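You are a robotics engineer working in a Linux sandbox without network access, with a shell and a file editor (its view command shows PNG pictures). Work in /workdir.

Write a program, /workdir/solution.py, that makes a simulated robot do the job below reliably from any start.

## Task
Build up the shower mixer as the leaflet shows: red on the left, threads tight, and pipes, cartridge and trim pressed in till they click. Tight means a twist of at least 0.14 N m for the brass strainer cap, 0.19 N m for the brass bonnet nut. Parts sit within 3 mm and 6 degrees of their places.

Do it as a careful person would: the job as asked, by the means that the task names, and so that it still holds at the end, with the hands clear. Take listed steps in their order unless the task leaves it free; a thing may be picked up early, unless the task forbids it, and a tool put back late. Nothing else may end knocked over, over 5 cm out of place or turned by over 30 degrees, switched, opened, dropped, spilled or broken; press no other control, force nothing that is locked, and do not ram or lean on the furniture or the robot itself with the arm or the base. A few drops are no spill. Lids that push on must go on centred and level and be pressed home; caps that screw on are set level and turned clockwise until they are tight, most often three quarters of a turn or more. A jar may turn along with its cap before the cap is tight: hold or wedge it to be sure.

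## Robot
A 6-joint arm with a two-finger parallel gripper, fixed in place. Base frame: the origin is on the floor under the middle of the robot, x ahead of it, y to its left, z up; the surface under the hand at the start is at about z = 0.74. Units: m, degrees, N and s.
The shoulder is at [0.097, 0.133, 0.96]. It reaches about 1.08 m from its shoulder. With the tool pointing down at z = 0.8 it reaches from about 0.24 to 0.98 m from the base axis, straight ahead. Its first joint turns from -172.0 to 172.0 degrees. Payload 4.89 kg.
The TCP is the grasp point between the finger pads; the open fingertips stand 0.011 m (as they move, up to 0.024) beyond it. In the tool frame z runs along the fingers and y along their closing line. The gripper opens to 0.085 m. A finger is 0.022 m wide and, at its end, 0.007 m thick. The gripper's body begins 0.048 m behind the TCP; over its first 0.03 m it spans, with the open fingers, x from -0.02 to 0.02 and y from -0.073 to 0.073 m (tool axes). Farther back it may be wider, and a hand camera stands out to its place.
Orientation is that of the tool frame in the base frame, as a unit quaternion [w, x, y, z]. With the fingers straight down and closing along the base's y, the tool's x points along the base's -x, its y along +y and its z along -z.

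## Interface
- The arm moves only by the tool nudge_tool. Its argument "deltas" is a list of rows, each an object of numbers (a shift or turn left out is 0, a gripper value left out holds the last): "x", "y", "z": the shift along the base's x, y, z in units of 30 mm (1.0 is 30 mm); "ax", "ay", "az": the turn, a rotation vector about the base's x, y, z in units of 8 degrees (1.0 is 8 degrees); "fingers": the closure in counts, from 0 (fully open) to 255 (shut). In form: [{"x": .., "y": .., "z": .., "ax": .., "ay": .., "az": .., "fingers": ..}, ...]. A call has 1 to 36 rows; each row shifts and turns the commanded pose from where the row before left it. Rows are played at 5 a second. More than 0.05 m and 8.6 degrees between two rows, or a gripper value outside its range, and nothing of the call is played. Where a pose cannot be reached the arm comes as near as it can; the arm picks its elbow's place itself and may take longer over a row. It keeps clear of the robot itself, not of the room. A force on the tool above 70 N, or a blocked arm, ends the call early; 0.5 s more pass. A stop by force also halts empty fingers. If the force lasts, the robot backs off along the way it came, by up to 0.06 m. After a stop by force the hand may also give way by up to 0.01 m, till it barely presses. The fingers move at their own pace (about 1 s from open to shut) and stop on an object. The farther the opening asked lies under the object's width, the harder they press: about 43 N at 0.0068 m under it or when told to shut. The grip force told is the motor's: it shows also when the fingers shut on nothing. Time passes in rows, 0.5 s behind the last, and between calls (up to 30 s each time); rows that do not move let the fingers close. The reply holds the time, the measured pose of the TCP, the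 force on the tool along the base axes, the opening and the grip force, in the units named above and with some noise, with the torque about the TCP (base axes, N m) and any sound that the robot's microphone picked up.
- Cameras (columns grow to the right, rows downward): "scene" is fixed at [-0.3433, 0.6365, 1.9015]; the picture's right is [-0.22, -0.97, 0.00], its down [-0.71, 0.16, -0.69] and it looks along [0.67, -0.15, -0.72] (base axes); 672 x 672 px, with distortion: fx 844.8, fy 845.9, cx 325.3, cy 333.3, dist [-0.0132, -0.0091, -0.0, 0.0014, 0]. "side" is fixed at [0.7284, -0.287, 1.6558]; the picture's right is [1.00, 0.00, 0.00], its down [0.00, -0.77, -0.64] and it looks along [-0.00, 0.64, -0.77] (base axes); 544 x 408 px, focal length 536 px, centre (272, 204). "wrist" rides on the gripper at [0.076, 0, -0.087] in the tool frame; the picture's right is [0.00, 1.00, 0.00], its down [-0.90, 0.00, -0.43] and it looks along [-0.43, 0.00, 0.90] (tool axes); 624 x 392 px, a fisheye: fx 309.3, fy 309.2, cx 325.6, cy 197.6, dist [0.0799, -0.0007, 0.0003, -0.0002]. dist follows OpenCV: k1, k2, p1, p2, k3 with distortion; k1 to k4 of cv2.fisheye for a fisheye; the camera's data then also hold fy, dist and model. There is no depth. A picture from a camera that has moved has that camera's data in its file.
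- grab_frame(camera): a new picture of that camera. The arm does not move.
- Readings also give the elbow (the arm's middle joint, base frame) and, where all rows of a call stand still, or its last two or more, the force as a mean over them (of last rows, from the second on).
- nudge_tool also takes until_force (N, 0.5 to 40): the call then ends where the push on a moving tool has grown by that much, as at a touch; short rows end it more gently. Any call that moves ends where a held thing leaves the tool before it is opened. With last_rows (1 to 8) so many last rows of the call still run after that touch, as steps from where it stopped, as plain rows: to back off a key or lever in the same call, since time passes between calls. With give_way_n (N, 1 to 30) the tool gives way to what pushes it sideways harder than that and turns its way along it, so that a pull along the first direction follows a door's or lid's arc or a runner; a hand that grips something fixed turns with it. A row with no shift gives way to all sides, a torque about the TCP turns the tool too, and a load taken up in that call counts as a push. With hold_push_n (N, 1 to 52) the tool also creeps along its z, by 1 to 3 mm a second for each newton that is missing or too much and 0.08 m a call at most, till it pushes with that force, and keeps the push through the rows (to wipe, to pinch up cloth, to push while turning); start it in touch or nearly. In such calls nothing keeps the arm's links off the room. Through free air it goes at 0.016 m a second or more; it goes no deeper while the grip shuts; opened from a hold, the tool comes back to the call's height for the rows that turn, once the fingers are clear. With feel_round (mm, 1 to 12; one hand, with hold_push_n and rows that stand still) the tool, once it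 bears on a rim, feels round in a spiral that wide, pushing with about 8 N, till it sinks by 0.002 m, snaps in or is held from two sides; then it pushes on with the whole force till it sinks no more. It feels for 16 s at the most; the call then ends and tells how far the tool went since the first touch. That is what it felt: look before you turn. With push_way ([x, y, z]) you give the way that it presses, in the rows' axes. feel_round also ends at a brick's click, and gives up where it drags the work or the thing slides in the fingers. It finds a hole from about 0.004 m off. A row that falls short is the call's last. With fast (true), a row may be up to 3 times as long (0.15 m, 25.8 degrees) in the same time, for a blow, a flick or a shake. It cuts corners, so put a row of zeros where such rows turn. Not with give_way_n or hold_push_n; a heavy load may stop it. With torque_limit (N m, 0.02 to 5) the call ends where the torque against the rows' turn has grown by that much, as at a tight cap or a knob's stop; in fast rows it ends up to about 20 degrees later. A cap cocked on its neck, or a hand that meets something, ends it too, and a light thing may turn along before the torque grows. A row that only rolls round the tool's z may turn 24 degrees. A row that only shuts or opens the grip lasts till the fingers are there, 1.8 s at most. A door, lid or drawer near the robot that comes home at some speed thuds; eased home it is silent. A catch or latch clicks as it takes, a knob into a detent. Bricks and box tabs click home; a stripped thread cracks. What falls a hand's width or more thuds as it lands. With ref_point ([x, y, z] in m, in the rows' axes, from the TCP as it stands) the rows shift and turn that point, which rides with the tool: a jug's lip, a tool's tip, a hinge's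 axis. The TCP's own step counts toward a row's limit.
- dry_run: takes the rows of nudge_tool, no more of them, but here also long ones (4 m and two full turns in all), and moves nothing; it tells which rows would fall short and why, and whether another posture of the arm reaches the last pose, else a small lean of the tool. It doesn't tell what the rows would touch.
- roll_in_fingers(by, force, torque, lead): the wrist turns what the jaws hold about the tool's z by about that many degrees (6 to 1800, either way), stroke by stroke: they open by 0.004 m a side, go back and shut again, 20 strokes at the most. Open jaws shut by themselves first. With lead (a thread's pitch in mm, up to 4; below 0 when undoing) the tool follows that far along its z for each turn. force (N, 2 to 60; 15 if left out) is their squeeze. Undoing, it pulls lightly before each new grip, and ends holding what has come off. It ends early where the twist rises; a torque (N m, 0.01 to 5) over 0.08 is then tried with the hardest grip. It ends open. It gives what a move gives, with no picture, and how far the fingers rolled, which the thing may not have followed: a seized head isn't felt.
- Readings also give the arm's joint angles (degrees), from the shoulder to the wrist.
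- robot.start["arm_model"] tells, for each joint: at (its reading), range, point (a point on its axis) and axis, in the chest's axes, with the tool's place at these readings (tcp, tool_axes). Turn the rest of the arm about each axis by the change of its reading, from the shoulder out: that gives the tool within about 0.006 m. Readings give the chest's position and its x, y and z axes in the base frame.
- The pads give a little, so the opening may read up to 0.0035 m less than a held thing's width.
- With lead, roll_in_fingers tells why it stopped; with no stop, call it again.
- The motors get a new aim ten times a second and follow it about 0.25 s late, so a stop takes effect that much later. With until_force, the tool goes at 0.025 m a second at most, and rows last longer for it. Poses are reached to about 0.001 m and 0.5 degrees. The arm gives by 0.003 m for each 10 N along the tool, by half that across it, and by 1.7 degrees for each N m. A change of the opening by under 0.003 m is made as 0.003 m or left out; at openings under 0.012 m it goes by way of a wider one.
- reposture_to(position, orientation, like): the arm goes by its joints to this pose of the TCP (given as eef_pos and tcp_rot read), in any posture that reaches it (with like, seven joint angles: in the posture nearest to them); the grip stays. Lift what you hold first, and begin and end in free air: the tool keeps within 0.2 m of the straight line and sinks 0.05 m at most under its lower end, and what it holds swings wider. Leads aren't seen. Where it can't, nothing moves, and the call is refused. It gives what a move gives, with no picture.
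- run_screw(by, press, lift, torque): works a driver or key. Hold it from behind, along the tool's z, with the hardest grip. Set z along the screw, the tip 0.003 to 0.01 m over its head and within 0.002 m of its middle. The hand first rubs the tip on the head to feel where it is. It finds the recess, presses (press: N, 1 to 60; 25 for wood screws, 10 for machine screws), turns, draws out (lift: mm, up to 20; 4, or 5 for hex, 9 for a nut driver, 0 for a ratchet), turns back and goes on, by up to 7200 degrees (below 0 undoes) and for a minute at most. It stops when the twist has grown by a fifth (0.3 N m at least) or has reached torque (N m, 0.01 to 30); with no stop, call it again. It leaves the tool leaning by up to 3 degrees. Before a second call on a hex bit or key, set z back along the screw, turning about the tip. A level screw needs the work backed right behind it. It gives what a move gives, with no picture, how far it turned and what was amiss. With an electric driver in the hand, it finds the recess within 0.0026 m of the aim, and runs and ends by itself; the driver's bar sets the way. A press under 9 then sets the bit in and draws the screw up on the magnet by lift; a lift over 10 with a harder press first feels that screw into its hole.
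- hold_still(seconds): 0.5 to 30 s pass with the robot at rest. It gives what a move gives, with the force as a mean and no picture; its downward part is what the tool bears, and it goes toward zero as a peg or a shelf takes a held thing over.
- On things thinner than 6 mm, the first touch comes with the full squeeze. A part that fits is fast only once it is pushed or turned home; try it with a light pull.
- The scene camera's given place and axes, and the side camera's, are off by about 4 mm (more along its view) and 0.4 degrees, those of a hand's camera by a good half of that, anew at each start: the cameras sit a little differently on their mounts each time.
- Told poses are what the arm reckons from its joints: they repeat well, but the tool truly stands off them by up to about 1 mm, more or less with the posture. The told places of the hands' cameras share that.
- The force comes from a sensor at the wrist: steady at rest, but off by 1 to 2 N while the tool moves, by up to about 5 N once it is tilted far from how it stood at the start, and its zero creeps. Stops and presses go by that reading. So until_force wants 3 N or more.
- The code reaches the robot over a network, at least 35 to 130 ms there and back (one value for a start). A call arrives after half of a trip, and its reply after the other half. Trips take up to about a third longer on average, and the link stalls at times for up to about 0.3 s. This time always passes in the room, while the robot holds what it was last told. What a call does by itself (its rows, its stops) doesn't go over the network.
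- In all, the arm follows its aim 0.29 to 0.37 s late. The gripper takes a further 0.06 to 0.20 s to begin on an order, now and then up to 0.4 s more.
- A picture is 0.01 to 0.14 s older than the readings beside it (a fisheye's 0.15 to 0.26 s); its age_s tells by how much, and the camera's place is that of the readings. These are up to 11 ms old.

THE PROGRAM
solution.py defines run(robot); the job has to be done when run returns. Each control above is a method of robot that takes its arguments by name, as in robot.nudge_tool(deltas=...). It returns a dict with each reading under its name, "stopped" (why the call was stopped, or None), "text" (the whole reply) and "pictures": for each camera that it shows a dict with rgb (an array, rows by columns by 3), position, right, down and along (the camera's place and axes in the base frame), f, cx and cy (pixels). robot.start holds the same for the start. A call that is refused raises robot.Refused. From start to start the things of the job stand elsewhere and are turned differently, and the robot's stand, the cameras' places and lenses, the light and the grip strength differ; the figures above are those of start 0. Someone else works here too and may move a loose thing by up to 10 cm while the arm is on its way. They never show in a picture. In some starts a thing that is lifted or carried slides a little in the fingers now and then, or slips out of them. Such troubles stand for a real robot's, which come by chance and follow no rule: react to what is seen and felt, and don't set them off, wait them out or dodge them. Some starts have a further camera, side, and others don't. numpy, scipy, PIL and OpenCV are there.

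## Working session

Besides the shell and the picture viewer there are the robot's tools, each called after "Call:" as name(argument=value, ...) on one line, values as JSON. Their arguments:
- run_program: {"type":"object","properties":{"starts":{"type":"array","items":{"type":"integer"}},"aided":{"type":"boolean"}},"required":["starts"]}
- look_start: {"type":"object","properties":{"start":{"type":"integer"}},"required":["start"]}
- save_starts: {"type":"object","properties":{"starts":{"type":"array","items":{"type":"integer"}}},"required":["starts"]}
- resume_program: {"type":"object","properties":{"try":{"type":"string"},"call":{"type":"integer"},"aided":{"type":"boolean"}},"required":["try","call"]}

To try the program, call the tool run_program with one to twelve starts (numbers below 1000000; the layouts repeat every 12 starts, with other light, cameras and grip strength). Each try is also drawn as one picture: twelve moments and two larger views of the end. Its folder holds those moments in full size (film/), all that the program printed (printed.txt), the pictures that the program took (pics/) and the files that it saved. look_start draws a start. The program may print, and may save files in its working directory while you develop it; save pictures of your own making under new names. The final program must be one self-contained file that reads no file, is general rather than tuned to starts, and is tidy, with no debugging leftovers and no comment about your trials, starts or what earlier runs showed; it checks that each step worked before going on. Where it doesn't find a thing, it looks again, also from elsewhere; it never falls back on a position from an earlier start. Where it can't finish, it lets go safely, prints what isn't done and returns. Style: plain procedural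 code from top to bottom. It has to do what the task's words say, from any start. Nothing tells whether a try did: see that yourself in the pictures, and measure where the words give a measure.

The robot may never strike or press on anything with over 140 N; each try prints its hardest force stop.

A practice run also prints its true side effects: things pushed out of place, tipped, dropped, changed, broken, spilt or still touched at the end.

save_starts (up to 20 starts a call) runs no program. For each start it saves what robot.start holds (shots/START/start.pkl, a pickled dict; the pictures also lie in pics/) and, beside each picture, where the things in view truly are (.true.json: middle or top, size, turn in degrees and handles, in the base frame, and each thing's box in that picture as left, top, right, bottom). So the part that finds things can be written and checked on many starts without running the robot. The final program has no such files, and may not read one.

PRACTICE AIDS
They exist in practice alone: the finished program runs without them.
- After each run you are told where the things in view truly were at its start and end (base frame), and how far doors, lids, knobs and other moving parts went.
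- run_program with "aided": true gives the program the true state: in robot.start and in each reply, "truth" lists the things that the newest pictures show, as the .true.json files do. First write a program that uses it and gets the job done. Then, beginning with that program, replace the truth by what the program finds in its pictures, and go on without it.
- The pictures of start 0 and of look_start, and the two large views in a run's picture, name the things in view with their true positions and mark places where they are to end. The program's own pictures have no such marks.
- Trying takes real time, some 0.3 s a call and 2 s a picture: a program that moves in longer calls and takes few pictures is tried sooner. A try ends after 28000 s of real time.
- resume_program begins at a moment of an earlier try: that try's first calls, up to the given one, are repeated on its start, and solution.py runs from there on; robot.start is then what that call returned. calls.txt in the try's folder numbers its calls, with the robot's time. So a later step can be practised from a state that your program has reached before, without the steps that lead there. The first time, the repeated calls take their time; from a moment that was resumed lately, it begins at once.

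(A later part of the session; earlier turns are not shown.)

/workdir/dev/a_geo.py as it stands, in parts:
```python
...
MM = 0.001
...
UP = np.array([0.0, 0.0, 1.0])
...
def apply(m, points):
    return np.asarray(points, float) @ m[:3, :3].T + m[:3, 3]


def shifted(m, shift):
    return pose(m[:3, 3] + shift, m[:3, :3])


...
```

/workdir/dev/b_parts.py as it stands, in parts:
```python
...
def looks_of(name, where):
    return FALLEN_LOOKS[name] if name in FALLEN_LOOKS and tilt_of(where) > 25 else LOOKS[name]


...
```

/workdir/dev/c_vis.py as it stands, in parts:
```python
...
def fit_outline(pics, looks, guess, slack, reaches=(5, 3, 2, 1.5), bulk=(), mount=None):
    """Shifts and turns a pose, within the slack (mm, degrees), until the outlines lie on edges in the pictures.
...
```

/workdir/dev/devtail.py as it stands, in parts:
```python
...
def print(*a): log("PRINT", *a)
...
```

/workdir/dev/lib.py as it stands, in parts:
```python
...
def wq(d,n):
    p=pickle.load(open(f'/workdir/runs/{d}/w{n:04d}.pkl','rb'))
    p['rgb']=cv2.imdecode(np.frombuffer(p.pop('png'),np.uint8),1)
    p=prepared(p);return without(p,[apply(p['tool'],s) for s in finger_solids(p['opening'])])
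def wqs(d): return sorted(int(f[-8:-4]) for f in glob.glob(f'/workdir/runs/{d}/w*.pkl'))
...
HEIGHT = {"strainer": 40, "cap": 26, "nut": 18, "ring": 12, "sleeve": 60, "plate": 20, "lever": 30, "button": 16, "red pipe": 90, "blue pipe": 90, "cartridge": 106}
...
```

```bash
cd /workdir/dev; cat g_fit.py; cat build.sh devtail.py lg.sh lp.sh lr.sh
```

```text
# The assembly, in the leaflet's order. Lengths in millimetres: x and z of the part's foot at its place; how far
# short of its place it is brought, and where it stops sliding freely; the opening and the height at which the
# fingertips feel it afterwards.

ORDER = [
    # name        x      z    yaw   start  free  opening  top   finish
    ("strainer",  -66,   52,  None,  40,    0,    0,      40,   "rest"),
    ("strainer",  66,    52,  None,  40,    0,    0,      40,   "rest"),
    ("cap",       -66,   72,  None,  30,    5,    0,      26,   "screw"),
    ("cap",       66,    72,  None,  30,    5,    0,      26,   "screw"),
    ("red pipe",  -194,  0,   0,     32,    1.5,  0,      0,    "click"),
    ("blue pipe", 194,   0,   180,   32,    1.5,  0,      0,    "click"),
    ("cartridge", 0,     52,  90,    62,    26,   0,      106,  "click"),
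    ("nut",       0,     92,  None,  75,    6.5,  24,     18,   "screw"),
    ("ring",      0,     110, None,  57,    0,    21,     12,   "press"),
    ("sleeve",    0,     75,  None,  92,    0,    41,     60,   "press"),
    ("plate",     0,     108, 0,     60,    1.5,  66,     5.5,  "click"),
    ("lever",     0,     138, -90,   30,    2,    19,     30,   "click"),
    ("button",    0,     162, None,  16,    1.5,  0,      16,   "click"),
]
PUSHES = {"click": 56, "press": 25}


def list_steps(body):
    steps = []
    for name, x, z, yaw, start, free, opening, top, finish in ORDER:
        if "pipe" in name:
            seat = body @ upright((x * MM, 0, INLET_HEIGHT), yaw) @ pose(axes=turn(ACROSS, 90))
            way = seat[:3, 2]
            touch = pose(seat[:3, 3] - 0.011 * way + 0.012 * UP, frame(way, -UP))
        else:
            seat, way = body @ upright((x * MM, 0, z * MM), yaw or 0), -UP
            touch = pose(seat[:3, 3] + (top * MM + tip(opening * MM)) * UP, frame(-body[:3, 1], -UP))
        steps.append({"name": name, "pose": seat, "way": way, "keyed": yaw is not None, "start": start * MM,
                      "free": free * MM, "touch": touch, "opening": opening * MM, "finish": finish,
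                      "entered": False, "tight": False, "clicks before": 0, "retries": 0})
    return steps


def seat_for(step, grip):
    """The tool's pose with the part at its place. A round part may be turned any way."""
    tool = step["pose"] @ np.linalg.inv(grip)
    if step["keyed"]:
        return tool
    roll = -150 if step["finish"] == "screw" else np.clip(roll_of(ARM["aim"]), -90, 90)
    return step["pose"] @ twist(roll_of(tool) - roll) @ np.linalg.inv(grip)


def is_fast(step):
    """Whether the part has been turned tight, or has clicked since it was set on."""
    return step["tight"] or (step["finish"] == "click" and ARM["clicks"] > step["clicks before"])


def enter(step):
    """Notes that from now on the part may be on the mixer."""
    step.update({"entered": True, "tight": False, "clicks before": ARM["clicks"], "retries": 0})


def short_of(step, goal):
    return (goal[:3, 3] - ARM["tool"][:3, 3]) @ step["way"]


def make_room(step):
    """Moves a loose part that would be in the hand's way, or hard to get at once this step is done."""
    hand = np.vstack([apply(shifted(step["touch"], -back * step["way"]), hand_points(0.026))
                      for back in np.arange(-0.04 * ("pipe" in step["name"]), step["start"] + 0.02, 0.01)])
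    for part in WORLD["loose"]:
        if part["name"] != step["name"] and np.linalg.norm((middle_of(part) - step["pose"][:3, 3])[:2]) < 0.2:
            now, then = (min([cost for cost, _, _ in open_holds(part, obstacles(part) + solids_of(more))] + [99])
                         for more in ([], [step]))
            if then > now + 3 or sunk(hand, relief(solids_of([part]), 0.006)) > 0:
                put_aside(part)
                return True
    return False


def fetch(step):
    """Ends with the step's part in the hand, held so that it can be fitted. Tells whether the part was found."""
    for _ in range(10):
        if WORLD["in doubt"] or not any(part["name"] == step["name"] for part in WORLD["loose"]):
            survey()
        for part in [part for part in WORLD["loose"] if not part["sure"]]:
            examine(part)
        parts = [part for part in WORLD["loose"] if part["name"] == step["name"]]
        if WORLD["in doubt"] or (parts and make_room(step)):
            continue
        if not parts:
            return False
        parts.sort(key=lambda part: np.linalg.norm(middle_of(part) - step["pose"][:3, 3]))
        for part in parts:
            for _, hold, ready in open_holds(part):
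                if ready and (not step["keyed"] or abs(roll_of(step["pose"] @ hold)) < ROLL_LIMIT - 15):
                    pick_up(part, hold)
                    return True
        put_aside(parts[0])
    raise Setback(f"no good hold of the {step['name']} was found")


def check_grip():
    """Looks at the part in the fingers, and takes account of it where it has slid or turned."""
    part, pic = ARM["held"], take_picture()
    name, expected = part["name"], pic["tool"] @ part["grip"]
    slack = (3, 3, 3, 4, 4, 6 * (name in ("plate", "lever")))
    found = fit_outline([pic], looks_of(name, expected), expected, slack, (10, 6, 4, 3, 2, 1.5))
    lead, limit = ((0, 0, 0.09), 0.011) if "pipe" in name else ((0, 0, 0), 0.005)
    if found["quality"] > 0.4 and np.linalg.norm(apply(found["pose"], lead) - apply(expected, lead)) > limit:
        expected = found["pose"]
    if name in ("cartridge", "plate", "lever"):
        expected = expected @ twist(skew_of(name, expected, [pic]))
    part["grip"] = np.linalg.inv(pic["tool"]) @ expected


def bring(step):
    """Carries the part to just short of its place. Tells the tool's pose with the part in its place."""
    back = -step["way"] * step["start"]
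    travel(shifted(seat_for(step, ARM["held"]["grip"]), back))
    check_grip()
    goal = seat_for(step, ARM["held"]["grip"])
    settle(shifted(goal, back), way=step["way"])
    enter(step)
    WORLD["in doubt"] = False
    return goal


def slide_in(step, goal, tare):
    """Moves the part in as far as it goes freely, and feels for the hole where it lands on a rim."""
    way = step["way"]
    for _ in range(4):
        advance(way * max(short_of(step, goal) - step["free"] + 0.001, 0), 0.002, until_force=7)
        if short_of(step, goal) < step["free"] + 0.0025:
            return
        ease(way, tare)
        follow([ARM["aim"]] * 3, hold_push_n=10, feel_round=4, push_way=way.tolist())
        ease(way, tare)
    raise Setback(f"the {step['name']} does not go in")


def press(step, goal, tare, limit):
    """Pushes in small steps till it clicks. A level push bends the wrist, which each step makes up for."""
    way = step["way"]
    stride = np.r_[0.0018 * way - 0.00012 * (1 + way[2]) * UP, 0.17 * np.cross(-UP, way)]
    for _ in range(45):
        if is_fast(step) or (tare - ARM["reply"]["ft_force"]) @ way > limit or short_of(step, goal) < -0.003:
            break
        if not follow([changed(ARM["aim"], stride)]):
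            break


def find_notch(step, goal, tare):
    """Where the cartridge's lug stands on the rim, twists it a little either way until it goes into the notch."""
    angle = 0
    for target in (*range(2, 11, 2), *range(-2, -15, -2), *range(12, 19, 2), 0):
        if is_fast(step) or not 0.0025 < short_of(step, goal) < 0.009:
            return
        spin(target - angle, 2, torque_limit=0.6)
        press(step, goal, tare, 22)
        angle = target


def take_hold(step, short, roll):
    """Takes a part that is already on the mixer, this far short of its place. Tells the tool's pose at that place."""
    name, back = step["name"], -step["way"] * short
    part = {"name": name, "pose": shifted(step["pose"], back)}
    ready = [hold for _, hold, ready in holds(part) if ready]
    tool = min((part["pose"] @ hold for hold in ready), key=lambda m: abs(roll_of(m) - roll))
    travel(tool @ STAND_OFF, WIDTHS[name] * MM + PLAY)
    if not move(tool, 0.005, until_force=7):
        raise Setback(f"the fingers met something beside the {name}")
    settle(tool, 0.0006, 3)
    close_on(part)
    return shifted(tool, -back)


def screw(step, rest):
    """Turns the part clockwise, stroke by stroke, until it is tight."""
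    name = step["name"]
    place = pinch(name, step["pose"][:3, 3], step["pose"][2, 3] + (FINGERTIPS[name] + 3) * MM, 0)[:3, 3]
    for _ in range(9):
        if not spin(min(120 - roll_of(ARM["aim"]), 284), 8, hold_push_n=5, torque_limit=0.12):
            while ARM["reply"]["moment"][2] - rest < TORQUES[name] and roll_of(ARM["aim"]) < ROLL_LIMIT:
                spin(2)
            step["tight"] = ARM["reply"]["moment"][2] - rest >= TORQUES[name]
        release()
        if step["tight"]:
            return
        spin(-ROLL_LIMIT - roll_of(ARM["aim"]))
        settle(rolled(place, -UP, -ROLL_LIMIT), 0.0007, 2)
        close_on(step)
    release()


def insert(step, goal):
    tare, rest = force(), ARM["reply"]["moment"][2]
    slide_in(step, goal, tare)
    if step["finish"] == "screw":
        screw(step, rest)
    else:
        if "pipe" in step["name"]:
            press(step, goal, tare, 44)
        if step["name"] == "cartridge":
            press(step, goal, tare, 24)
            find_notch(step, goal, tare)
        ease(step["way"], tare)
        release()
    step["clear by"] = 0.012
    draw_back(0.07 if step["name"] in ("cartridge", "nut") else 0.05)


def skew_on_mixer(step):
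    """Looks by how many degrees the plate or the lever is turned from its place."""
    return skew_of(step["name"], step["pose"], [take_picture()]) if step["name"] in ("plate", "lever") else 0


def feel_for(step):
    """Touches the part with the fingertips and presses it home. Tells how far it is short of its place, or None."""
    way, touch, start = step["way"], step["touch"], step.pop("clear by", step["start"] + 0.01)
    travel(shifted(touch, -way * start), step["opening"])
    settle(shifted(touch, -way * start), 0.0007, 3, way)
    tare, short = force(), None
    straight = step["finish"] in PUSHES and abs(skew_on_mixer(step)) < 2.5
    if not advance(way * (start + 0.005), 0.002, until_force=5) and short_of(step, touch) > -0.0035:
        if straight and not is_fast(step) and short_of(step, touch) < step["free"] + 0.003:
            press(step, touch, tare, PUSHES[step["finish"]])
            ease(way, tare)
        short = short_of(step, touch)
    move(shifted(touch, -way * (start + 0.01)), 0.01)
    return short


def try_again(step, short):
    """Takes hold of a part that is not home and works it in once more, or takes it out where that is of no use."""
    name, cocked, skew = step["name"], step["tight"], skew_on_mixer(step)
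    step["retries"] += 1
    goal = take_hold(step, short, 150 if cocked else -150 if step["finish"] == "screw" else 0)
    if cocked:
        spin(-150 - roll_of(ARM["aim"]), 8)
        step["tight"] = False
    elif "pipe" in name and short < 0.004:
        ARM["held"]["reversed"] = True
        raise Setback(f"the {name} does not click this way round")
    elif is_fast(step) and abs(skew) > 4:
        raise Setback(f"the {name} sits askew")
    elif step["retries"] > 2 and step["finish"] != "screw":
        raise Setback(f"the {name} does not go home")
    elif skew:
        spin(skew, 4, torque_limit=0.3)
    insert(step, goal)


def free_hand(step):
    """Backs out of wherever a setback has left the hand, and puts down what it still holds."""
    ARM["aim"], part = ARM["tool"], ARM["held"]
    if not part:
        if ARM.pop("slipped", False) and not step["entered"] and gap(ARM["tool"][:3, 3], step["pose"][:3, 3]) < 0.06:
            enter(step)
            WORLD["in doubt"] = True
        set_fingers(min(ARM["reply"]["opening"] + 0.006, FULL_OPEN))
        return draw_back(0.07)
    if step["entered"]:
        out = step["start"] - short_of(step, step["pose"] @ np.linalg.inv(part["grip"]))
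        if not advance(-step["way"] * out, 0.004, until_force=40):
            release()
            return draw_back(0.07)
        step["entered"] = False
    if part.pop("reversed", False):
        part["grip"] = part["grip"] @ END_FOR_END
    part["pose"] = ARM["tool"] @ part["grip"]
    put_down(plan_landing(part, [np.linalg.inv(part["grip"])])[1], False)


def fit(step):
    """Does one step of the leaflet. Tells whether the part is at its place and fast."""
    upset = False
    for _ in range(16):
        try:
            if upset:
                free_hand(step)
            upset = False
            short = feel_for(step) if step["entered"] else None
            if short is None:
                WORLD["in doubt"] |= step["entered"]
                step["entered"] = False
                if not fetch(step):
                    print(f"The {step['name']} is nowhere to be seen.")
                    return False
                insert(step, bring(step))
            elif short < 0.0025 and (is_fast(step) or step["finish"] in ("rest", "press")) and abs(skew_on_mixer(step)) < 4.5:
                return True
            else:
                try_again(step, short)
        except (Setback, ARM["robot"].Refused) as setback:
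            print(f"Fitting the {step['name']}: {setback}.")
            upset = True
    return False


def stand_clear():
    """Lowers whatever is still in the hand till it touches, lets go, and takes the hand away."""
    ARM["aim"] = ARM["tool"]
    if ARM["held"]:
        ARM["held"] = None
        advance((TABLE - ARM["tool"][2, 3]) * UP, 0.003, until_force=5)
        set_fingers(min(ARM["reply"]["opening"] + PLAY, FULL_OPEN))
    draw_back(0.08)


def run(robot):
    connect(robot)
    if find_body():
        WORLD["steps"] = list_steps(WORLD["body"])
        for step in WORLD["steps"]:
            if not fit(step):
                break
            WORLD["fitted"].append(step)
    else:
        print("The mixer's body is nowhere to be seen.")
    stand_clear()
    if len(WORLD["fitted"]) < len(ORDER):
        print("Not fitted:", ", ".join(name for name, *_ in ORDER[len(WORLD["fitted"]):]))
#!/bin/bash
cd /workdir/dev
cat a_geo.py b_parts.py c_vis.py d_arm.py e_world.py f_handle.py g_fit.py "$@" > ../solution.py
python -c "import sys; sys.path.insert(0,'/workdir'); import solution" && wc -l ../solution.py; rm -f log.txt


# ---------------------------------------------------------------- development only
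import pickle as _pk, time as _tm, traceback as _tb, base64 as _b64
np.set_printoptions(precision=4, suppress=True, linewidth=220)
DEV = dict(n=0, truth=None, pics=0, t0=_tm.time())
_print = print
_logf = open("log.txt", "w")
_STD = ("time", "eef_pos", "tcp_rot", "ft_force", "moment", "opening", "grasp_force", "joint angles", "elbow", "chest position", "chest axes", "joints allow a turn about the tool's z of", "mean force")
def log(*a):
    _print(f"[{DEV['n']}]", *a, file=_logf, flush=True)
def mm(v): return np.round(1000 * np.asarray(v, float), 1).tolist()
class _Proxy:
    def __init__(self, robot):
        self._r = robot; self.Refused = robot.Refused; self.start = robot.start; DEV["truth"] = robot.start.get("truth")
    def __getattr__(self, name):
        f = getattr(self._r, name)
        def call(**kw):
            if name == "nudge_tool" and DEV.get("tamper"): kw = DEV["tamper"](kw)
            r = f(**kw); DEV["n"] += 1
            if r.get("truth"):
                DEV["truth"] = r["truth"]
                if name == "grab_frame":
                    for o in r["truth"]: DEV.setdefault("all", {})[(o["name"], tuple(np.round(o["centre"], 2)))] = dict(o, n=DEV["n"])
            if "eef_pos" in r:
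                o = {k: (len(v) if k == "deltas" else v) for k, v in kw.items()}
                ex = [l for l in r["text"].split("\n") if l.split(":")[0] not in _STD + ("stops so far",)]
                p = np.array(r["eef_pos"]); B = DEV.get("body")
                if B is not None: p = apply(np.linalg.inv(B), p)
                F = np.array(r.get("mean force", r["ft_force"]))
                if B is not None: F = B[:3, :3].T @ F
                DEV["peak"] = max(DEV.get("peak", 0), round(float(np.linalg.norm(F)))); DEV["twist"] = max(DEV.get("twist", 0), r["moment"][2])
                log("   .", name[:6], " ".join(f"{k}={v}" for k, v in o.items()).replace("deltas=", "n"), "t", r["time"], mm(p), "F", F.round(1).tolist(), "Mz", r["moment"][2], "op", mm(r["opening"]), r["grasp_force"], "q7", r["joint angles"][6], *ex)
            return r
        return call
_take_picture = take_picture
def take_picture():
    pic = _take_picture()
    keep = {k: v for k, v in pic.items() if k not in ("tints", "smooth", "clear", "rgb")}
    keep.update(truth=DEV["truth"], mount=ARM["mount"], opening=ARM["reply"]["opening"], held=ARM["held"], body=WORLD["body"], png=cv2.imencode(".png", pic["rgb"])[1].tobytes())
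    _pk.dump(keep, open(f"w{DEV['n']:04d}.pkl", "wb")); log("   pic", DEV["n"])
    return pic
_H = {"strainer": 40, "cap": 26, "nut": 18, "ring": 12, "sleeve": 60, "plate": 20, "lever": 30, "button": 16, "red pipe": 90, "blue pipe": 90, "cartridge": 106}
def _mid(name, T): return apply(T, np.array([{"lever": 32, "cartridge": 2 * (T[2, 2] > .9)}.get(name, 0), 0, _H[name] / 2]) * MM)
def _true(name, T):
    c = _mid(name, T)
    os_ = [o for o in DEV["truth"] or [] if o["name"].endswith(name.split()[-1]) and (" " not in name or o["name"].startswith(name.split()[0]))]
    if not os_: return "-"
    o = min(os_, key=lambda o: np.linalg.norm(o["centre"] - c))
    yaw = f" dyaw {wrap(o['yaw'] + {'lever': -90, 'cartridge': 90}.get(name, 0) - bearing(T[:3, 0])):.1f}" if name in ("lever", "cartridge", "plate") and T[2, 2] > .9 else ""
    return f"true-own {mm((o['centre'] - c) @ ARM['tool'][:3, :3])} tilt {o['tilt']}{yaw}"
def _b(p): return np.round(mm(apply(np.linalg.inv(WORLD["body"]), p))).astype(int).tolist()
def _lost(names): return [(o["name"], _b(np.array(o["centre"])), o["tilt"]) for (nm, _), o in DEV.get("all", {}).items() if any(nm.endswith(n.split()[-1]) for n in names) and DEV["n"] - o["n"] < 26]
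def _wrap(fname, before=None, after=None):
    f = globals()[fname]
    def g(*a, **k):
        pre = before(*a, **k) if before else None
        r = f(*a, **k)
        if after: after(pre, r, *a, **k)
        return r
    globals()[fname] = g
_fo = fit_outline
def fit_outline(*a, **k):
    r = _fo(*a, **k); DEV["fit"] = r; return r
def _tilt(m): return round(math.degrees(math.acos(min(1, abs(m[2, 2])))))
def _measured(pre, r, guess):
    DEV["body"] = WORLD["body"]; log("body", WORLD["body"][:3, 3], bearing(WORLD["body"][:3, 0]), round(DEV["fit"]["quality"], 2), mm((ARM["mount"] - NOMINAL_MOUNT)[:3, 3]))
_wrap("measure_body", None, _measured)
_wrap("identify", None, lambda pre, r, *a: log("SURVEY missing", r, "found", [(p["name"], _b(middle_of(p)), round(tilt_of(p["pose"]))) for p in WORLD["loose"] if not p["sure"]], _lost(r)))
_wrap("refine", lambda part, *a: part["pose"], lambda pre, q, part, pics, *a: len(pics) == 1 and log("refine", part["name"], f"q {q:.2f} moved {apart(pre, part['pose'])[0] * 1000:.1f}mm {apart(pre, part['pose'])[1]:.1f}deg", _true(part["name"], part["pose"])))
_wrap("pick_up", lambda part, hold: log("PICK", part["name"], _b(middle_of(part)), "tilt", _tilt(part["pose"] @ hold), "roll", round(roll_of(part["pose"] @ hold))))
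_wrap("put_down", lambda where, sure: log("PUT", _b(where[:3, 3]), "tilt", round(tilt_of(where))))
_wrap("best_rest", None, lambda pre, r, name, pics, spot: log("EXAM", name, _b(apply(r["pose"], centre_of(name))), f"tilt {tilt_of(r['pose']):.0f} q {r['quality']:.2f}", _true(name, r["pose"])))
def _checked(pre, r):
    p = ARM["held"]; seen = np.linalg.inv(ARM["tool"]) @ DEV["fit"]["pose"]
    log("grip", p["name"], f"q {DEV['fit']['quality']:.2f} seen", mm((seen - pre)[:3, 3]), rotvec(seen[:3, :3] @ pre[:3, :3].T).round(1).tolist(), "taken", mm((p["grip"] - pre)[:3, 3]), _true(p["name"], ARM["tool"] @ p["grip"]))
_wrap("check_grip", lambda: ARM["held"]["grip"], _checked)
_wrap("skew_on_mixer", None, lambda pre, r, step: step["name"] in ("plate", "lever") and log("skew", step["name"], round(float(r), 1), _true(step["name"], step["pose"])))
_wrap("shove", lambda part: log("RAKE", part["name"], _b(middle_of(part)), round(tilt_of(part["pose"]))))
_wrap("slide_in", None, lambda pre, r, step, goal, tare: log("slid", mm(short_of(step, goal))))
_wrap("press", lambda *a: DEV["n"], lambda pre, r, step, goal, tare, limit: limit != 22 and log("pressed", step["name"], "fast", is_fast(step), "short", mm(short_of(step, goal)), "peak", DEV.pop("peak", 0)))
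_wrap("find_notch", lambda *a: (DEV["n"], roll_of(ARM["tool"])), lambda pre, r, step, goal, tare: DEV["n"] > pre[0] and log("notch", DEV["n"] - pre[0], round(roll_of(ARM["tool"]) - pre[1], 1), mm(short_of(step, goal))))
_wrap("screw", None, lambda pre, r, step, rest: log("screwed", is_fast(step), "peak", DEV.pop("twist", 0)))
_wrap("feel_for", None, lambda pre, r, step: log("FELT", step["name"], r if r is None else mm(r), "fast", is_fast(step), "t", round(ARM["reply"]["time"])))
def print(*a): log("PRINT", *a)
_run = run
def run(robot):
    try: _run(_Proxy(robot))
    except Exception as e: log(_tb.format_exc()); _print("DEV CRASH", repr(e)[:150])
    log("done, real s", round(_tm.time() - DEV["t0"]), "sim", ARM["reply"]["time"])
#!/bin/bash
# lg.sh RUN_START [width] : summary lines only
grep -v -E "^\[[0-9]+\]    " /workdir/runs/$1/log.txt | cut -c1-${2:-200}
#!/bin/bash
# lp.sh RUN_START [width] : drops, setbacks and recovery only
grep -E "FORCED|RAKE|FLIP|LUG|notch|PRINT|SURVEY|EXAM|PUT|Trace|Error|File|done," /workdir/runs/$1/log.txt | cut -c1-${2:-170} | awk '{k=$0; sub(/^\[[0-9]+\] /,"",k); if (c[k]++<2) print}'
#!/bin/bash
# lr.sh RUN_START from to [width]: all lines of a range of calls
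awk -v a=$2 -v b=$3 '{n=substr($1,2)+0} n>=a && n<=b' /workdir/runs/$1/log.txt | sed -e 's/: the force on the tool changed by as much as was asked//; s/; the commanded pose now lies on the row.s line, as far along as the tool got//; s/   \. nudge_//; s/, /,/g' | cut -c1-${4:-260}
```

```bash
cd /workdir/dev; ./lr.sh 025_start82 815 840 300; echo; ./lg.sh 025_start82 | tail -50
```

```text
[815]  n1 t 1733.6 [0.1,0.4,193.1] F [-0.6,-0.5,18.6] Mz 0.02 op 18.9 0.5 q7 -7.7
[816]  n1 t 1734.6 [-0.0,0.7,193.1] F [-0.2,-3.5,22.3] Mz 0.01 op 18.9 1.6 q7 -7.7
[817]  n1 t 1735.5 [0.1,0.4,193.0] F [-0.8,-1.7,24.2] Mz 0.01 op 18.9 1.5 q7 -7.7
[818]  n1 t 1736.5 [-0.1,0.8,193.0] F [-0.1,-5.4,28.8] Mz 0.03 op 19.2 1.3 q7 -7.7
[819]  n1 t 1737.4 [0.1,0.5,192.0] F [-1.3,-3.6,30.9] Mz 0.01 op 19.2 2.9 q7 -7.7 heard: snap
[819] pressed lever fast True short -0.3 peak 36
[820]    . hold_s seconds=0.5 t 1738.5 [0.1,0.5,192.0] F [-1.4,-3.4,31.0] Mz 0.01 op 19.2 2.6 q7 -7.7
[821]  n2 t 1739.6 [0.1,0.7,192.1] F [-1.3,-0.5,6.6] Mz 0.02 op 18.9 0.3 q7 -7.7
[822]    . hold_s seconds=0.5 t 1740.7 [0.1,0.6,192.1] F [-1.3,-0.5,6.3] Mz 0.02 op 18.9 0.5 q7 -7.7
[823]  n2 t 1741.8 [0.1,0.6,192.1] F [1.0,-0.6,-0.1] Mz 0.01 op 18.9 0.1 q7 -7.6
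[824]    . hold_s seconds=0.5 t 1742.9 [0.1,0.6,192.1] F [0.9,-1.0,-0.0] Mz 0.02 op 18.9 0.1 q7 -7.6
[825]  n4 t 1744.4 [0.1,-0.3,214.1] F [0.1,-0.4,-0.5] Mz -0.01 op 18.9 0.0 q7 -8.2
[825] FELT lever -0.2 fast True t 1744
[826]    pic 826
[826] skew lever 0.2 true-own [-0.1,-0.2,-0.0] tilt 0 dyaw 1.1
[826] PICK button [29,-100,8] tilt 40 roll -14
[827]  n12 t 1748.3 [29.0,-150.9,79.2] F [0.0,-1.3,0.5] Mz -0.07 op 36.6 0.1 q7 -15.6
[828]    pic 828
[828] refine button q 0.95 moved 1.3mm 0.0deg true-own [-1.6,-0.0,1.3] tilt 0
[829]  n2 t 1749.5 [28.5,-151.8,79.2] F [-0.2,-1.2,0.6] Mz -0.05 op 36.6 0.1 q7 -15.6
[830]  n3 t 1750.9 [29.3,-152.1,80.0] F [-1.1,-2.6,0.0] Mz -0.14 op 36.6 0.0 q7 -15.0
[831]  n13 until_force=7 t 1754.2 [28.1,-113.0,33.8] F [-0.2,-1.8,1.1] Mz -0.04 op 36.6 0.1 q7 -13.3
[832]  n3 t 1755.6 [29.0,-113.5,33.9] F [-0.4,-1.2,0.1] Mz -0.05 op 36.6 0.1 q7 -13.4
[833]  n2 t 1757.5 [29.0,-113.5,34.5] F [-0.5,-2.1,1.3] Mz -0.08 op 24.4 74.8 q7 -13.5
[834]  n4 until_force=15 t 1758.5 [28.5,-113.6,37.2] F [-0.8,-2.5,0.0] Mz -0.11 op 0.0 60.3 q7 -13.6 stopped in row 3: the force on the tool passed its limit at 70 N (the readings are from after the stop); the commanded pose is now the measured one
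[834] PRINT Fitting the button: the button slipped out of the fingers.
[835]  n2 t 1760.1 [28.2,-113.7,38.2] F [-0.0,-2.0,-0.4] Mz -0.05 op 5.9 0.2 q7 -13.6
[836]  n6 t 1762.0 [28.3,-158.7,91.5] F [-0.8,-1.6,0.2] Mz -0.12 op 5.9 0.2 q7 -15.5
[837]  n17 t 1766.2 [-409.0,-235.8,293.7] F [0.1,-0.7,-0.2] Mz 0.02 op 84.7 0.2 q7 0.1
[838]    pic 838
[839]  n12 t 1769.5 [-137.6,-238.2,294.2] F [0.8,-0.2,-0.3] Mz 0.0 op 84.7 0.0 q7 0.0
[840]    pic 840

[704] refine plate q 0.93 moved 0.6mm 0.2deg true-own [-0.2, 0.4, 0.5] tilt 0 dyaw 0.1
[712] grip plate q 0.77 seen [-0.0, 0.0, -0.2] [-0.1, -0.1, -0.1] taken [-0.0, -0.0, 0.0] true-own [0.3, -0.2, -0.2] tilt 0 dyaw 0.2
[712] FORCED SKEW 7.0 [False]
[721] slid 2.0
[731] skew plate -5.7 true-own [0.1, 0.6, -1.0] tilt 0 dyaw -4.9
[733] FELT plate 0.9 fast False t 1613
[734] skew plate -5.7 true-own [0.1, 0.6, -1.0] tilt 0 dyaw -4.9
[741] slid 1.6
[749] skew plate 0.3 true-own [0.1, 0.6, -1.0] tilt 0 dyaw 0.1
[760] pressed plate fast True short -1.5 peak 35
[768] FELT plate 0.2 fast True t 1659
[769] skew plate 0.3 true-own [0.1, 0.6, 0.0] tilt 0 dyaw 0.1
[769] PICK lever [424, 103, 15] tilt 0 roll 47
[771] refine lever q 0.50 moved 0.3mm 0.6deg true-own [0.1, 0.8, 0.0] tilt 0 dyaw -0.5
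[779] grip lever q 0.47 seen [-1.8, -0.6, -1.7] [1.3, -4.1, 0.1] taken [0.0, -0.0, 0.0] true-own [-0.1, -0.4, -0.2] tilt 0 dyaw 0.3
[779] FORCED SKEW 8.0 [False]
[788] slid 2.0
[794] skew lever -8.3 true-own [-0.8, 4.7, -1.0] tilt 0 dyaw -7.9
[796] FELT lever 1.1 fast False t 1708
[797] skew lever -8.6 true-own [-0.8, 4.8, -1.0] tilt 0 dyaw -7.9
[803] slid 1.2
[809] skew lever 0.7 true-own [-0.1, -0.2, -1.0] tilt 0 dyaw 1.1
[819] pressed lever fast True short -0.3 peak 36
[825] FELT lever -0.2 fast True t 1744
[826] skew lever 0.2 true-own [-0.1, -0.2, -0.0] tilt 0 dyaw 1.1
[826] PICK button [29, -100, 8] tilt 40 roll -14
[828] refine button q 0.95 moved 1.3mm 0.0deg true-own [-1.6, -0.0, 1.3] tilt 0
[834] PRINT Fitting the button: the button slipped out of the fingers.
[860] SURVEY missing [] found [('button', [58, -84, 8], 0)] []
[868] EXAM button [56, -84, 11] tilt 45 q 0.77 true-own [0.7, 0.6, 1.0] tilt 45
[868] RAKE button [56, -84, 11] 45
[897] SURVEY missing [] found [('button', [67, -84, 8], 0)] []
[905] EXAM button [66, -84, 11] tilt 45 q 0.73 true-own [0.9, 0.7, -0.0] tilt 45
[905] RAKE button [66, -84, 11] 45
[934] SURVEY missing [] found [('button', [95, -83, 8], 0)] []
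[942] EXAM button [93, -84, 11] tilt 45 q 0.73 true-own [0.6, -0.0, -0.0] tilt 44
[942] RAKE button [93, -84, 11] 45
[971] SURVEY missing [] found [('button', [52, -103, 8], 0)] []
[979] EXAM button [52, -102, 11] tilt 45 q 0.86 true-own [0.7, -0.1, -0.0] tilt 45
[979] PICK button [52, -102, 11] tilt 40 roll -11
[981] refine button q 0.56 moved 0.7mm 0.9deg true-own [-1.1, 0.3, 0.5] tilt 45
[987] PUT [60, -160, 0] tilt 0
[1001] EXAM button [60, -160, 8] tilt 0 q 0.78 true-own [-0.5, -0.4, -0.0] tilt 0
[1001] PICK button [60, -160, 8] tilt 0 roll 5
[1003] refine button q 0.91 moved 0.7mm 0.0deg true-own [-0.4, 0.3, 0.0] tilt 0
[1012] grip button q 0.14 seen [-1.1, -1.1, -1.0] [-0.0, 0.4, -0.0] taken [0.0, 0.0, 0.0] true-own [-0.5, 0.6, 0.5] tilt 0
[1020] slid 1.5
[1038] pressed button fast True short -0.5 peak 38
[1046] FELT button 0.7 fast True t 2202
[1047] done, real s 2052 sim 2204.2
```

```bash
cd /workdir/dev; cat t35.py; cat lib.py; grep -h "grip " ../runs/02[0-5]_*/log.txt | awk '{print}' | wc -l
```

```text
from lib import *
import os,collections
E=collections.defaultdict(list)
def f1(v): return 'None' if v is None else f'{v:.1f}'
for d in sorted(os.listdir('/workdir/runs')):
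    if not d[:3].isdigit() or int(d[:3])<16: continue
    for n in wqs(d):
        p=pickle.load(open(f'/workdir/runs/{d}/w{n:04d}.pkl','rb'))
        if not p.get('held') or p['held']['name'] not in ('cartridge','plate','lever'): continue
        name=p['held']['name'];p=wq(d,n);T=true_poses(name,p['truth'])
        if not T: continue
        T=T[0];G=p['tool']@p['held']['grip']
        true=wrap(bearing(T[:3,0])-bearing(G[:3,0]))
        f=fit_outline([p], LOOKS[name], G, (3, 3, 3, 4, 4, 0), (10, 6, 4, 3, 2, 1.5))
        a=skew_of(name,G,[p]);b=skew_of(name,f['pose'],[p])
        if b is not None: b+=bearing((np.linalg.inv(G)@f['pose'])[:3,0])
        sc=marks_seen(name,[G@upright((0,0,0),true)],p)[0]
        E[name].append((round(true,1),None if a is None else round(a-true,1),None if b is None else round(b-true,1),round(float(sc),2)))
    # coarse: examine pictures of the standing cartridge
    for l in open(f'/workdir/runs/{d}/log.txt'):
        if 'EXAM cartridge' in l and 'tilt 0 q' in l and 'dyaw' in l:
            n=int(l[1:l.index(']')]);ns=[m for m in wqs(d) if m<=n][-4:];P=[wq(d,m) for m in ns];T=true_poses('cartridge',P[-1]['truth'])[0]
            s=skew_of('cartridge',T,P);E['coarse'].append(None if s is None else round(s,1))
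for k,v in E.items(): print(k,str(v).replace('np.float64','').replace('(','').replace(' ','').replace('),',' '))
from util import *
for _f in ('b_parts.py','c_vis.py','d_arm.py','e_world.py','f_handle.py','g_fit.py'): exec(open('/workdir/dev/'+_f).read())
def old(run,n,mount=NOMINAL_MOUNT):
    p=pickle.load(open(glob.glob(f'/workdir/runs/{run:03d}_*/{n}.pkl')[0],'rb'))
    if 'tool' not in p: p['tool']=pose(p['p'],camera_axes(p).T@LENS_AXES.T)
    if 'clear' not in p:
        p['clear']=np.zeros(p['rgb'].shape[:2],np.float32);p['clear'][2:-2,2:-2]=1
        p['clear'][243:,:222]=0;p['clear'][243:,425:]=0
    return mounted(add_tints(p),mount)
def draw(p,solids,T,r=None,size=500,col=(0,255,0)):
    px=np.vstack([project(p,outline(p,apply(T,s))[0]) for t,s in solids])
    c=(px.min(0)+px.max(0))/2;r=r or (px.max(0)-px.min(0)).max()/2+10;s=size/2/r
    im=crop(p,c,r,s)
    for u in (px-c+r)*s: cv2.circle(im,tuple(int(round(v)) for v in u),1,col,-1)
    return im

def rundir(run): return glob.glob(f'/workdir/runs/{run:03d}_*')[0]
def wp(run,n):
    p=pickle.load(open(f'{rundir(run)}/w{n:04d}.pkl','rb'))
    p['rgb']=cv2.imdecode(np.frombuffer(p.pop('png'),np.uint8),1)
    p=prepared(p);return without(p,[apply(p['tool'],s) for s in finger_solids(p['opening'])])
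def wps(run): return sorted(int(f[-8:-4]) for f in glob.glob(rundir(run)+'/w*.pkl'))
def wq(d,n):
    p=pickle.load(open(f'/workdir/runs/{d}/w{n:04d}.pkl','rb'))
    p['rgb']=cv2.imdecode(np.frombuffer(p.pop('png'),np.uint8),1)
    p=prepared(p);return without(p,[apply(p['tool'],s) for s in finger_solids(p['opening'])])
def wqs(d): return sorted(int(f[-8:-4]) for f in glob.glob(f'/workdir/runs/{d}/w*.pkl'))
import re
def body_of(d):
    for l in open(f'/workdir/runs/{d}/log.txt'):
        if ' body ' in l:
            v=[float(x) for x in re.findall(r'-?\d+\.?\d*',l.split('body')[1])]
            return upright(v[:3],v[3])
HEIGHT = {"strainer": 40, "cap": 26, "nut": 18, "ring": 12, "sleeve": 60, "plate": 20, "lever": 30, "button": 16, "red pipe": 90, "blue pipe": 90, "cartridge": 106}
def true_poses(name,tr):
    out = []
    for o in tr:
        if o["name"].endswith(name.split()[-1]) and (" " not in name or o["name"].startswith(name.split()[0])):
            R = turn(UP, o["yaw"])
            if name == "lever": R = turn(UP, o["yaw"] - 90)
            if name == "cartridge": R = turn(UP, o["yaw"] + 90)
            if o["tilt"] > 60: R = frame(heading(o["yaw"]), heading(o["yaw"] + 90))
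            c = np.array([{"lever": 32, "cartridge": 2}.get(name, 0), 0, HEIGHT[name] / 2]) * MM
            T = pose(np.array(o["centre"]) - R @ c, R)
            if o["tilt"] < 3 and T[2, 3] < 0.742: T[2, 3] = TABLE
            out.append(T)
    return out
def all_truth(P):
    seen={}
    for p in P:
        for o in p['truth'] or []: seen[(o['name'],tuple(np.round(o['centre'],2)))]=o
    return list(seen.values())
370
```

```bash
cd /workdir/dev; cat > t36.py <<'E'
from lib import *
import os,collections
rows=[]
for d in sorted(os.listdir('/workdir/runs')):
    if not d[:3].isdigit() or int(d[:3])<16: continue
    for n in wqs(d):
        p=pickle.load(open(f'/workdir/runs/{d}/w{n:04d}.pkl','rb'))
        if not p.get('held') or not p.get('truth'): continue
        name=p['held']['name'];G=p['tool']@p['held']['grip']
        c=apply(G,np.array([{"lever":32,"cartridge":2}.get(name,0),0,HEIGHT[name]/2])*MM)
        os_=[o for o in p['truth'] if o['name'].endswith(name.split()[-1]) and (' ' not in name or o['name'].startswith(name.split()[0]))]
        if not os_: continue
        o=min(os_,key=lambda o:np.linalg.norm(o['centre']-c))
        e=(o['centre']-c)@p['tool'][:3,:3]*1000
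        rows.append((d,n,name,e,o['tilt']))
pickle.dump(rows,open('inhand.pkl','wb'))
by=collections.defaultdict(list)
for d,n,name,e,t in rows:
    if np.linalg.norm(e)<2.2: by[name].append(e)
    else: print(d,n,name,e.round(1),t)
for k,v in by.items(): print(k,len(v),np.mean(v,0).round(2),np.std(v,0).round(2))
E
python t36.py
```

```text
016_start24 815 button [-2.9  2.1 -0.4] 172
020_start49 350 cartridge [-4.3 10.6 37.8] 14
023_start67 554 cartridge [-11.1   3.4  19.1] 9
024_start74 722 lever [-0.3 -5.5  0.2] 0
024_start75 1155 lever [-0.7  1.8  1.7] 3
025_start77 647 lever [-1.5 -4.2  0.2] 0
025_start77 649 lever [-1.6 -4.2  0.2] 0
025_start77 651 lever [-1.8 -4.2  0.2] 0
025_start77 653 lever [-2.2 -4.8  0.2] 0
025_start77 655 lever [-2.7 -4.1  0.2] 0
025_start77 657 lever [-2.5 -4.3  0.2] 0
025_start77 659 lever [-2.4 -4.7  0.2] 0
025_start77 661 lever [-2.1 -4.1  0.2] 0
025_start78 509 plate [ 0.6 -0.4  4. ] 0
025_start78 639 lever [-1.9 -4.6 -0. ] 0
025_start78 641 lever [-1.9 -4.5 -0. ] 0
025_start78 643 lever [-2.1 -3.9  0. ] 0
025_start78 645 lever [-2.2 -4.2 -0.1] 0
025_start78 647 lever [-2.1 -4.5 -0.1] 0
025_start78 649 lever [-1.9 -4.6 -0.1] 0
025_start78 651 lever [-1.6 -4.6 -0.1] 0
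025_start78 653 lever [-2.2 -4.8 -0.1] 0
025_start79 605 lever [0.1 1.5 1.8] 2
025_start80 567 lever [0.9 3.7 0.2] 0
025_start80 569 lever [0.6 4.5 0.2] 0
025_start80 571 lever [0.5 3.3 0.2] 0
025_start80 573 lever [0.  3.7 0.2] 0
025_start80 575 lever [0.4 2.8 0.1] 0
025_start80 577 lever [0.6 3.9 0.2] 0
025_start80 579 lever [0.7 3.8 0.2] 0
025_start80 581 lever [0.1 3.4 0.2] 0
025_start81 575 lever [-3.5 -4.9  0.1] 0
025_start81 577 lever [-2.7 -4.8  0.2] 0
025_start81 579 lever [-3.8 -4.6  0.1] 0
025_start81 581 lever [-3.8 -4.2 -0.3] 0
025_start81 583 lever [-3.9 -4.8 -0.3] 0
025_start81 585 lever [-3.7 -4.9 -0.3] 0
025_start81 587 lever [-3.9 -4.3 -0.3] 0
025_start81 589 lever [-3.3 -4.1 -0.3] 0
025_start84 152 cap [-0.2  0.6 -3. ] 1
025_start84 346 cartridge [-2.3  0.   8.9] 0
025_start84 755 lever [-1.3 -5.1  0.5] 0
025_start84 757 lever [-0.5 -4.9  0.6] 0
025_start84 759 lever [-1.4 -4.8  0.7] 1
025_start84 761 lever [-0.8 -5.3  0.4] 0
025_start84 763 lever [-0.6 -5.4  0.4] 0
025_start84 765 lever [-0.9 -5.   0.4] 0
025_start84 767 lever [-0.7 -5.2  0.5] 0
025_start84 769 lever [-1.3 -5.4  0.4] 0
strainer 74 [-0.37  0.13 -0.02] [0.43 0.5  0.34]
cap 74 [ 0.06 -0.05 -0.01] [0.56 0.38 0.3 ]
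red pipe 45 [ 0.3   0.09 -0.49] [0.54 0.53 0.41]
blue pipe 40 [ 0.24 -0.04 -0.47] [0.56 0.39 0.37]
cartridge 33 [-0.59 -0.16  0.  ] [0.63 0.45 0.29]
nut 24 [-0.27  0.06 -0.06] [0.53 0.4  0.32]
ring 23 [ 0.04 -0.07 -0.06] [0.47 0.38 0.48]
sleeve 23 [ 0.07 -0.12  0.06] [0.47 0.42 0.28]
plate 22 [ 0.14 -0.06  0.47] [0.4  0.3  0.38]
lever 23 [-0.01  0.01  0.06] [0.47 0.53 0.32]
button 20 [-0.26  0.03 -0.04] [0.34 0.44 0.45]
```

```bash
cd /workdir/dev; cat > t37.py <<'E'
from lib import *
import os,collections,time
rows=pickle.load(open('inhand.pkl','rb'))
by=collections.defaultdict(list)
cnt=collections.Counter()
for d,n,name,e,t in rows[::-1]:
    if np.linalg.norm(e)>2.2 and name=='lever': continue
    cnt[name]+=1
    if cnt[name]>24 and np.linalg.norm(e)<2.2: continue
    p=wq(d,n);G=p['tool']@p['held']['grip']
    out=[]
    for dz in np.arange(-12,12.1,2):
        g=shifted(G,-dz*MM*UP)
        f=fit_outline([p],looks_of(name,g),g,(1,1,0.7,1.5,1.5,3*(name in('plate','lever'))),(4,3,2,1.5))
        out.append((dz,f['hits'],f['points'],(G[2,3]-f['pose'][2,3])/MM))
    by[name].append((d,n,e,np.array(out)))
pickle.dump(dict(by),open('scan.pkl','wb'))
for k,v in by.items():
    Q=np.array([o[:,1]/np.maximum(o[:,2],30) for d,n,e,o in v if np.linalg.norm(e)<2.2])
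    print(k,len(Q),'pts',int(np.mean([o[6,2] for d,n,e,o in v])))
    print('  mean',Q.mean(0).round(2));print('  min ',Q.min(0).round(2));print('  max ',Q.max(0).round(2));print('  max gain',(Q-Q[:,6:7]).max(0).round(2))
    for d,n,e,o in v:
        if np.linalg.norm(e)>=2.2: print('  ',d,n,e.round(1),(o[:,1]/np.maximum(o[:,2],30)).round(2))
E
time python t37.py
```

```text
button 20 pts 42
  mean [0.   0.   0.03 0.07 0.18 0.22 0.21 0.13 0.02 0.02 0.   0.   0.  ]
  min  [0.   0.   0.   0.02 0.05 0.1  0.1  0.   0.   0.   0.   0.   0.  ]
  max  [0.02 0.05 0.05 0.15 0.66 0.68 0.68 0.6  0.24 0.3  0.02 0.02 0.02]
  max gain [-0.1  -0.08 -0.06 -0.03  0.08  0.07  0.    0.02 -0.1  -0.1  -0.1  -0.1  -0.1 ]
   016_start24 815 [-2.9  2.1 -0.4] [0.03 0.   0.1  0.39 0.31 0.26 0.23 0.26 0.32 0.   0.   0.   0.  ]
lever 23 pts 222
  mean [0.23 0.24 0.27 0.29 0.31 0.36 0.36 0.36 0.3  0.3  0.29 0.29 0.28]
  min  [0.03 0.07 0.07 0.15 0.21 0.25 0.25 0.19 0.11 0.15 0.15 0.15 0.15]
  max  [0.39 0.4  0.4  0.39 0.43 0.47 0.52 0.5  0.45 0.41 0.39 0.41 0.39]
  max gain [0.07 0.08 0.06 0.07 0.03 0.04 0.   0.06 0.08 0.07 0.08 0.05 0.05]
plate 22 pts 259
  mean [0.23 0.33 0.42 0.55 0.79 0.8  0.81 0.81 0.81 0.54 0.48 0.42 0.35]
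  min  [0.18 0.22 0.36 0.44 0.58 0.62 0.72 0.72 0.72 0.48 0.43 0.37 0.26]
  max  [0.27 0.4  0.47 0.81 0.93 0.91 0.91 0.91 0.92 0.67 0.56 0.49 0.43]
  max gain [-0.51 -0.39 -0.27 -0.01  0.02  0.01  0.    0.02  0.03 -0.19 -0.25 -0.31 -0.41]
   025_start78 509 [ 0.6 -0.4  4. ] [0.18 0.19 0.24 0.33 0.42 0.81 0.77 0.8  0.81 0.8  0.59 0.49 0.44]
sleeve 23 pts 178
  mean [0.06 0.07 0.07 0.06 0.13 0.33 0.34 0.31 0.16 0.16 0.14 0.07 0.06]
  min  [0.02 0.04 0.04 0.02 0.03 0.19 0.19 0.16 0.13 0.14 0.1  0.04 0.04]
  max  [0.12 0.11 0.15 0.14 0.35 0.55 0.55 0.55 0.17 0.18 0.16 0.17 0.08]
  max gain [-0.13 -0.12 -0.13 -0.08  0.    0.02  0.    0.03 -0.05 -0.04 -0.05 -0.13 -0.14]
ring 23 pts 51
  mean [0.05 0.05 0.08 0.45 0.61 0.92 0.97 0.98 0.93 0.52 0.3  0.05 0.05]
  min  [0.   0.   0.02 0.22 0.4  0.77 0.83 0.92 0.5  0.08 0.02 0.   0.  ]
  max  [0.13 0.12 0.46 0.85 0.96 0.98 1.   1.   1.   0.8  0.65 0.14 0.09]
  max gain [-0.7  -0.72 -0.52 -0.12 -0.02  0.02  0.    0.11  0.04 -0.2  -0.35 -0.7  -0.74]
nut 24 pts 84
  mean [0.09 0.08 0.09 0.14 0.28 0.33 0.36 0.36 0.34 0.22 0.14 0.16 0.18]
  min  [0.04 0.04 0.04 0.04 0.17 0.14 0.17 0.17 0.16 0.04 0.07 0.09 0.11]
  max  [0.14 0.13 0.25 0.3  0.52 0.55 0.59 0.58 0.59 0.39 0.28 0.21 0.25]
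  max gain [-0.05 -0.07 -0.05 -0.02  0.02  0.03  0.    0.07  0.07  0.02  0.02 -0.02  0.03]
cartridge 22 pts 135
  mean [0.34 0.36 0.36 0.38 0.4  0.51 0.54 0.48 0.37 0.34 0.28 0.24 0.21]
  min  [0.29 0.3  0.28 0.31 0.3  0.31 0.43 0.38 0.29 0.26 0.22 0.17 0.14]
  max  [0.43 0.43 0.42 0.45 0.48 0.62 0.63 0.6  0.48 0.42 0.35 0.31 0.27]
  max gain [-0.12 -0.1  -0.07 -0.05 -0.03  0.06  0.    0.   -0.08 -0.1  -0.12 -0.19 -0.21]
   025_start84 346 [-2.3  0.   8.9] [0.19 0.24 0.28 0.28 0.32 0.36 0.33 0.29 0.33 0.42 0.46 0.44 0.25]
   023_start67 554 [-11.1   3.4  19.1] [0.02 0.07 0.04 0.03 0.08 0.06 0.06 0.09 0.07 0.11 0.13 0.06 0.07]
   020_start49 350 [-4.3 10.6 37.8] [0.01 0.03 0.05 0.03 0.04 0.05 0.03 0.05 0.05 0.02 0.04 0.04 0.05]
blue pipe 24 pts 93
  mean [0.4  0.47 0.57 0.61 0.63 0.64 0.66 0.65 0.6  0.51 0.43 0.4  0.35]
  min  [0.1  0.24 0.34 0.45 0.51 0.42 0.45 0.42 0.25 0.32 0.23 0.2  0.13]
  max  [0.6  0.66 0.82 0.91 0.86 0.77 0.84 0.81 0.77 0.68 0.6  0.58 0.51]
  max gain [-0.1   0.06  0.22  0.21  0.16  0.12  0.    0.09  0.12  0.08  0.05  0.01 -0.12]
red pipe 24 pts 92
  mean [0.39 0.42 0.52 0.63 0.66 0.65 0.64 0.66 0.63 0.55 0.44 0.39 0.37]
  min  [0.18 0.17 0.27 0.36 0.51 0.46 0.46 0.37 0.4  0.3  0.27 0.19 0.19]
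  max  [0.58 0.64 0.81 0.84 0.82 0.94 0.94 0.93 0.83 0.74 0.58 0.53 0.49]
  max gain [-0.02  0.02  0.23  0.29  0.25  0.16  0.    0.22  0.22  0.2  -0.01 -0.05 -0.06]
cap 23 pts 69
  mean [0.1  0.13 0.15 0.19 0.3  0.33 0.34 0.32 0.28 0.18 0.13 0.11 0.09]
  min  [0.03 0.04 0.06 0.03 0.14 0.1  0.14 0.12 0.04 0.04 0.04 0.01 0.03]
  max  [0.22 0.3  0.34 0.41 0.61 0.66 0.66 0.66 0.55 0.4  0.3  0.25 0.21]
  max gain [ 0.   -0.02  0.05  0.12  0.12  0.05  0.    0.04  0.03 -0.03 -0.02 -0.04 -0.05]
   025_start84 152 [-0.2  0.6 -3. ] [0.18 0.14 0.14 0.32 0.32 0.35 0.33 0.28 0.1  0.1  0.11 0.08 0.08]
strainer 24 pts 22
  mean [0.1  0.1  0.11 0.06 0.32 0.43 0.45 0.45 0.32 0.11 0.16 0.36 0.44]
  min  [0.   0.   0.   0.   0.03 0.23 0.2  0.2  0.03 0.   0.   0.13 0.27]
  max  [0.23 0.17 0.2  0.2  0.53 0.67 0.7  0.7  0.47 0.33 0.47 0.57 0.58]
  max gain [-0.17 -0.17 -0.17 -0.17  0.    0.07  0.    0.03  0.03 -0.13  0.07  0.17  0.21]
real	0m46.182s
user	0m45.723s
sys	0m0.112s
```

```bash
cd /workdir/dev; cat > t38.py <<'E'
from lib import *
import os,collections,time
rows=pickle.load(open('inhand.pkl','rb'))
by=collections.defaultdict(list)
cnt=collections.Counter()
def look(name,p,G):
    looks=looks_of(name,G)
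    fits=[fit_outline([p],looks,shifted(G,-dz*MM*UP),(0.7,0.7,1,1.5,1.5,3*(name in('plate','lever'))),(4,3,2,1.5)) for dz in (0,3,6,9,12)]
    return [(f['quality'],(G[2,3]-f['pose'][2,3])/MM) for f in fits]
for d,n,name,e,t in rows[::-1]:
    if np.linalg.norm(e)>2.2 : continue
    cnt[name]+=1
    if cnt[name]>40: continue
    p=wq(d,n);G=p['tool']@p['held']['grip']
    by[name].append([look(name,p,shifted(G,s*MM*UP)) for s in (0,4,8)])
pickle.dump(dict(by),open('scan.pkl','wb'))
E
time python t38.py; cat > t39.py <<'E'
import pickle,numpy as np
by=pickle.load(open('scan.pkl','rb'))
for k,v in by.items():
    v=np.array(v);s=''
    for j,sl in enumerate((0,4,8)):
        q=v[:,j,:,0];z=v[:,j,:,1]
        b=(q-0.012*np.arange(5)*3).argmax(1);zz=z[np.arange(len(z)),b];qq=q[np.arange(len(z)),b]
        take=np.where((zz>2.5)&(qq>0.3),zz,0);err=take-sl
        s+=f' | slide {sl}: ok {np.mean(abs(err)<2.3):.2f} worst {err.min():.1f} {err.max():.1f}'
    print(f'{k:10s}',len(v),s)
E
python t39.py
```

```text
button     20  | slide 0: ok 1.00 worst 0.0 0.0 | slide 4: ok 0.00 worst -4.0 -4.0 | slide 8: ok 0.10 worst -8.0 -1.0
lever      23  | slide 0: ok 0.87 worst 0.0 5.2 | slide 4: ok 0.65 worst -4.0 0.4 | slide 8: ok 0.57 worst -8.0 0.3
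plate      22  | slide 0: ok 1.00 worst 0.0 0.0 | slide 4: ok 1.00 worst -0.3 1.0 | slide 8: ok 1.00 worst -0.4 1.1
sleeve     23  | slide 0: ok 1.00 worst 0.0 0.0 | slide 4: ok 0.65 worst -4.0 0.1 | slide 8: ok 0.70 worst -8.0 -0.0
ring       23  | slide 0: ok 1.00 worst 0.0 0.0 | slide 4: ok 0.96 worst -4.0 0.7 | slide 8: ok 0.96 worst -2.7 1.1
nut        24  | slide 0: ok 1.00 worst 0.0 0.0 | slide 4: ok 0.62 worst -4.0 1.7 | slide 8: ok 0.58 worst -8.0 2.6
blue pipe  40  | slide 0: ok 0.95 worst 0.0 5.2 | slide 4: ok 0.57 worst -4.0 4.2 | slide 8: ok 0.42 worst -8.0 0.4
red pipe   40  | slide 0: ok 0.72 worst 0.0 5.5 | slide 4: ok 0.40 worst -4.0 3.9 | slide 8: ok 0.40 worst -8.0 1.1
cap        40  | slide 0: ok 1.00 worst 0.0 0.0 | slide 4: ok 0.25 worst -4.0 0.1 | slide 8: ok 0.42 worst -8.0 0.9
strainer   40  | slide 0: ok 0.85 worst 0.0 12.5 | slide 4: ok 0.53 worst -4.0 9.2 | slide 8: ok 0.93 worst -8.0 0.9
cartridge  33  | slide 0: ok 1.00 worst 0.0 0.0 | slide 4: ok 0.91 worst -4.0 0.7 | slide 8: ok 1.00 worst -2.2 0.1
real	1m2.335s
user	1m1.973s
sys	0m0.170s
```

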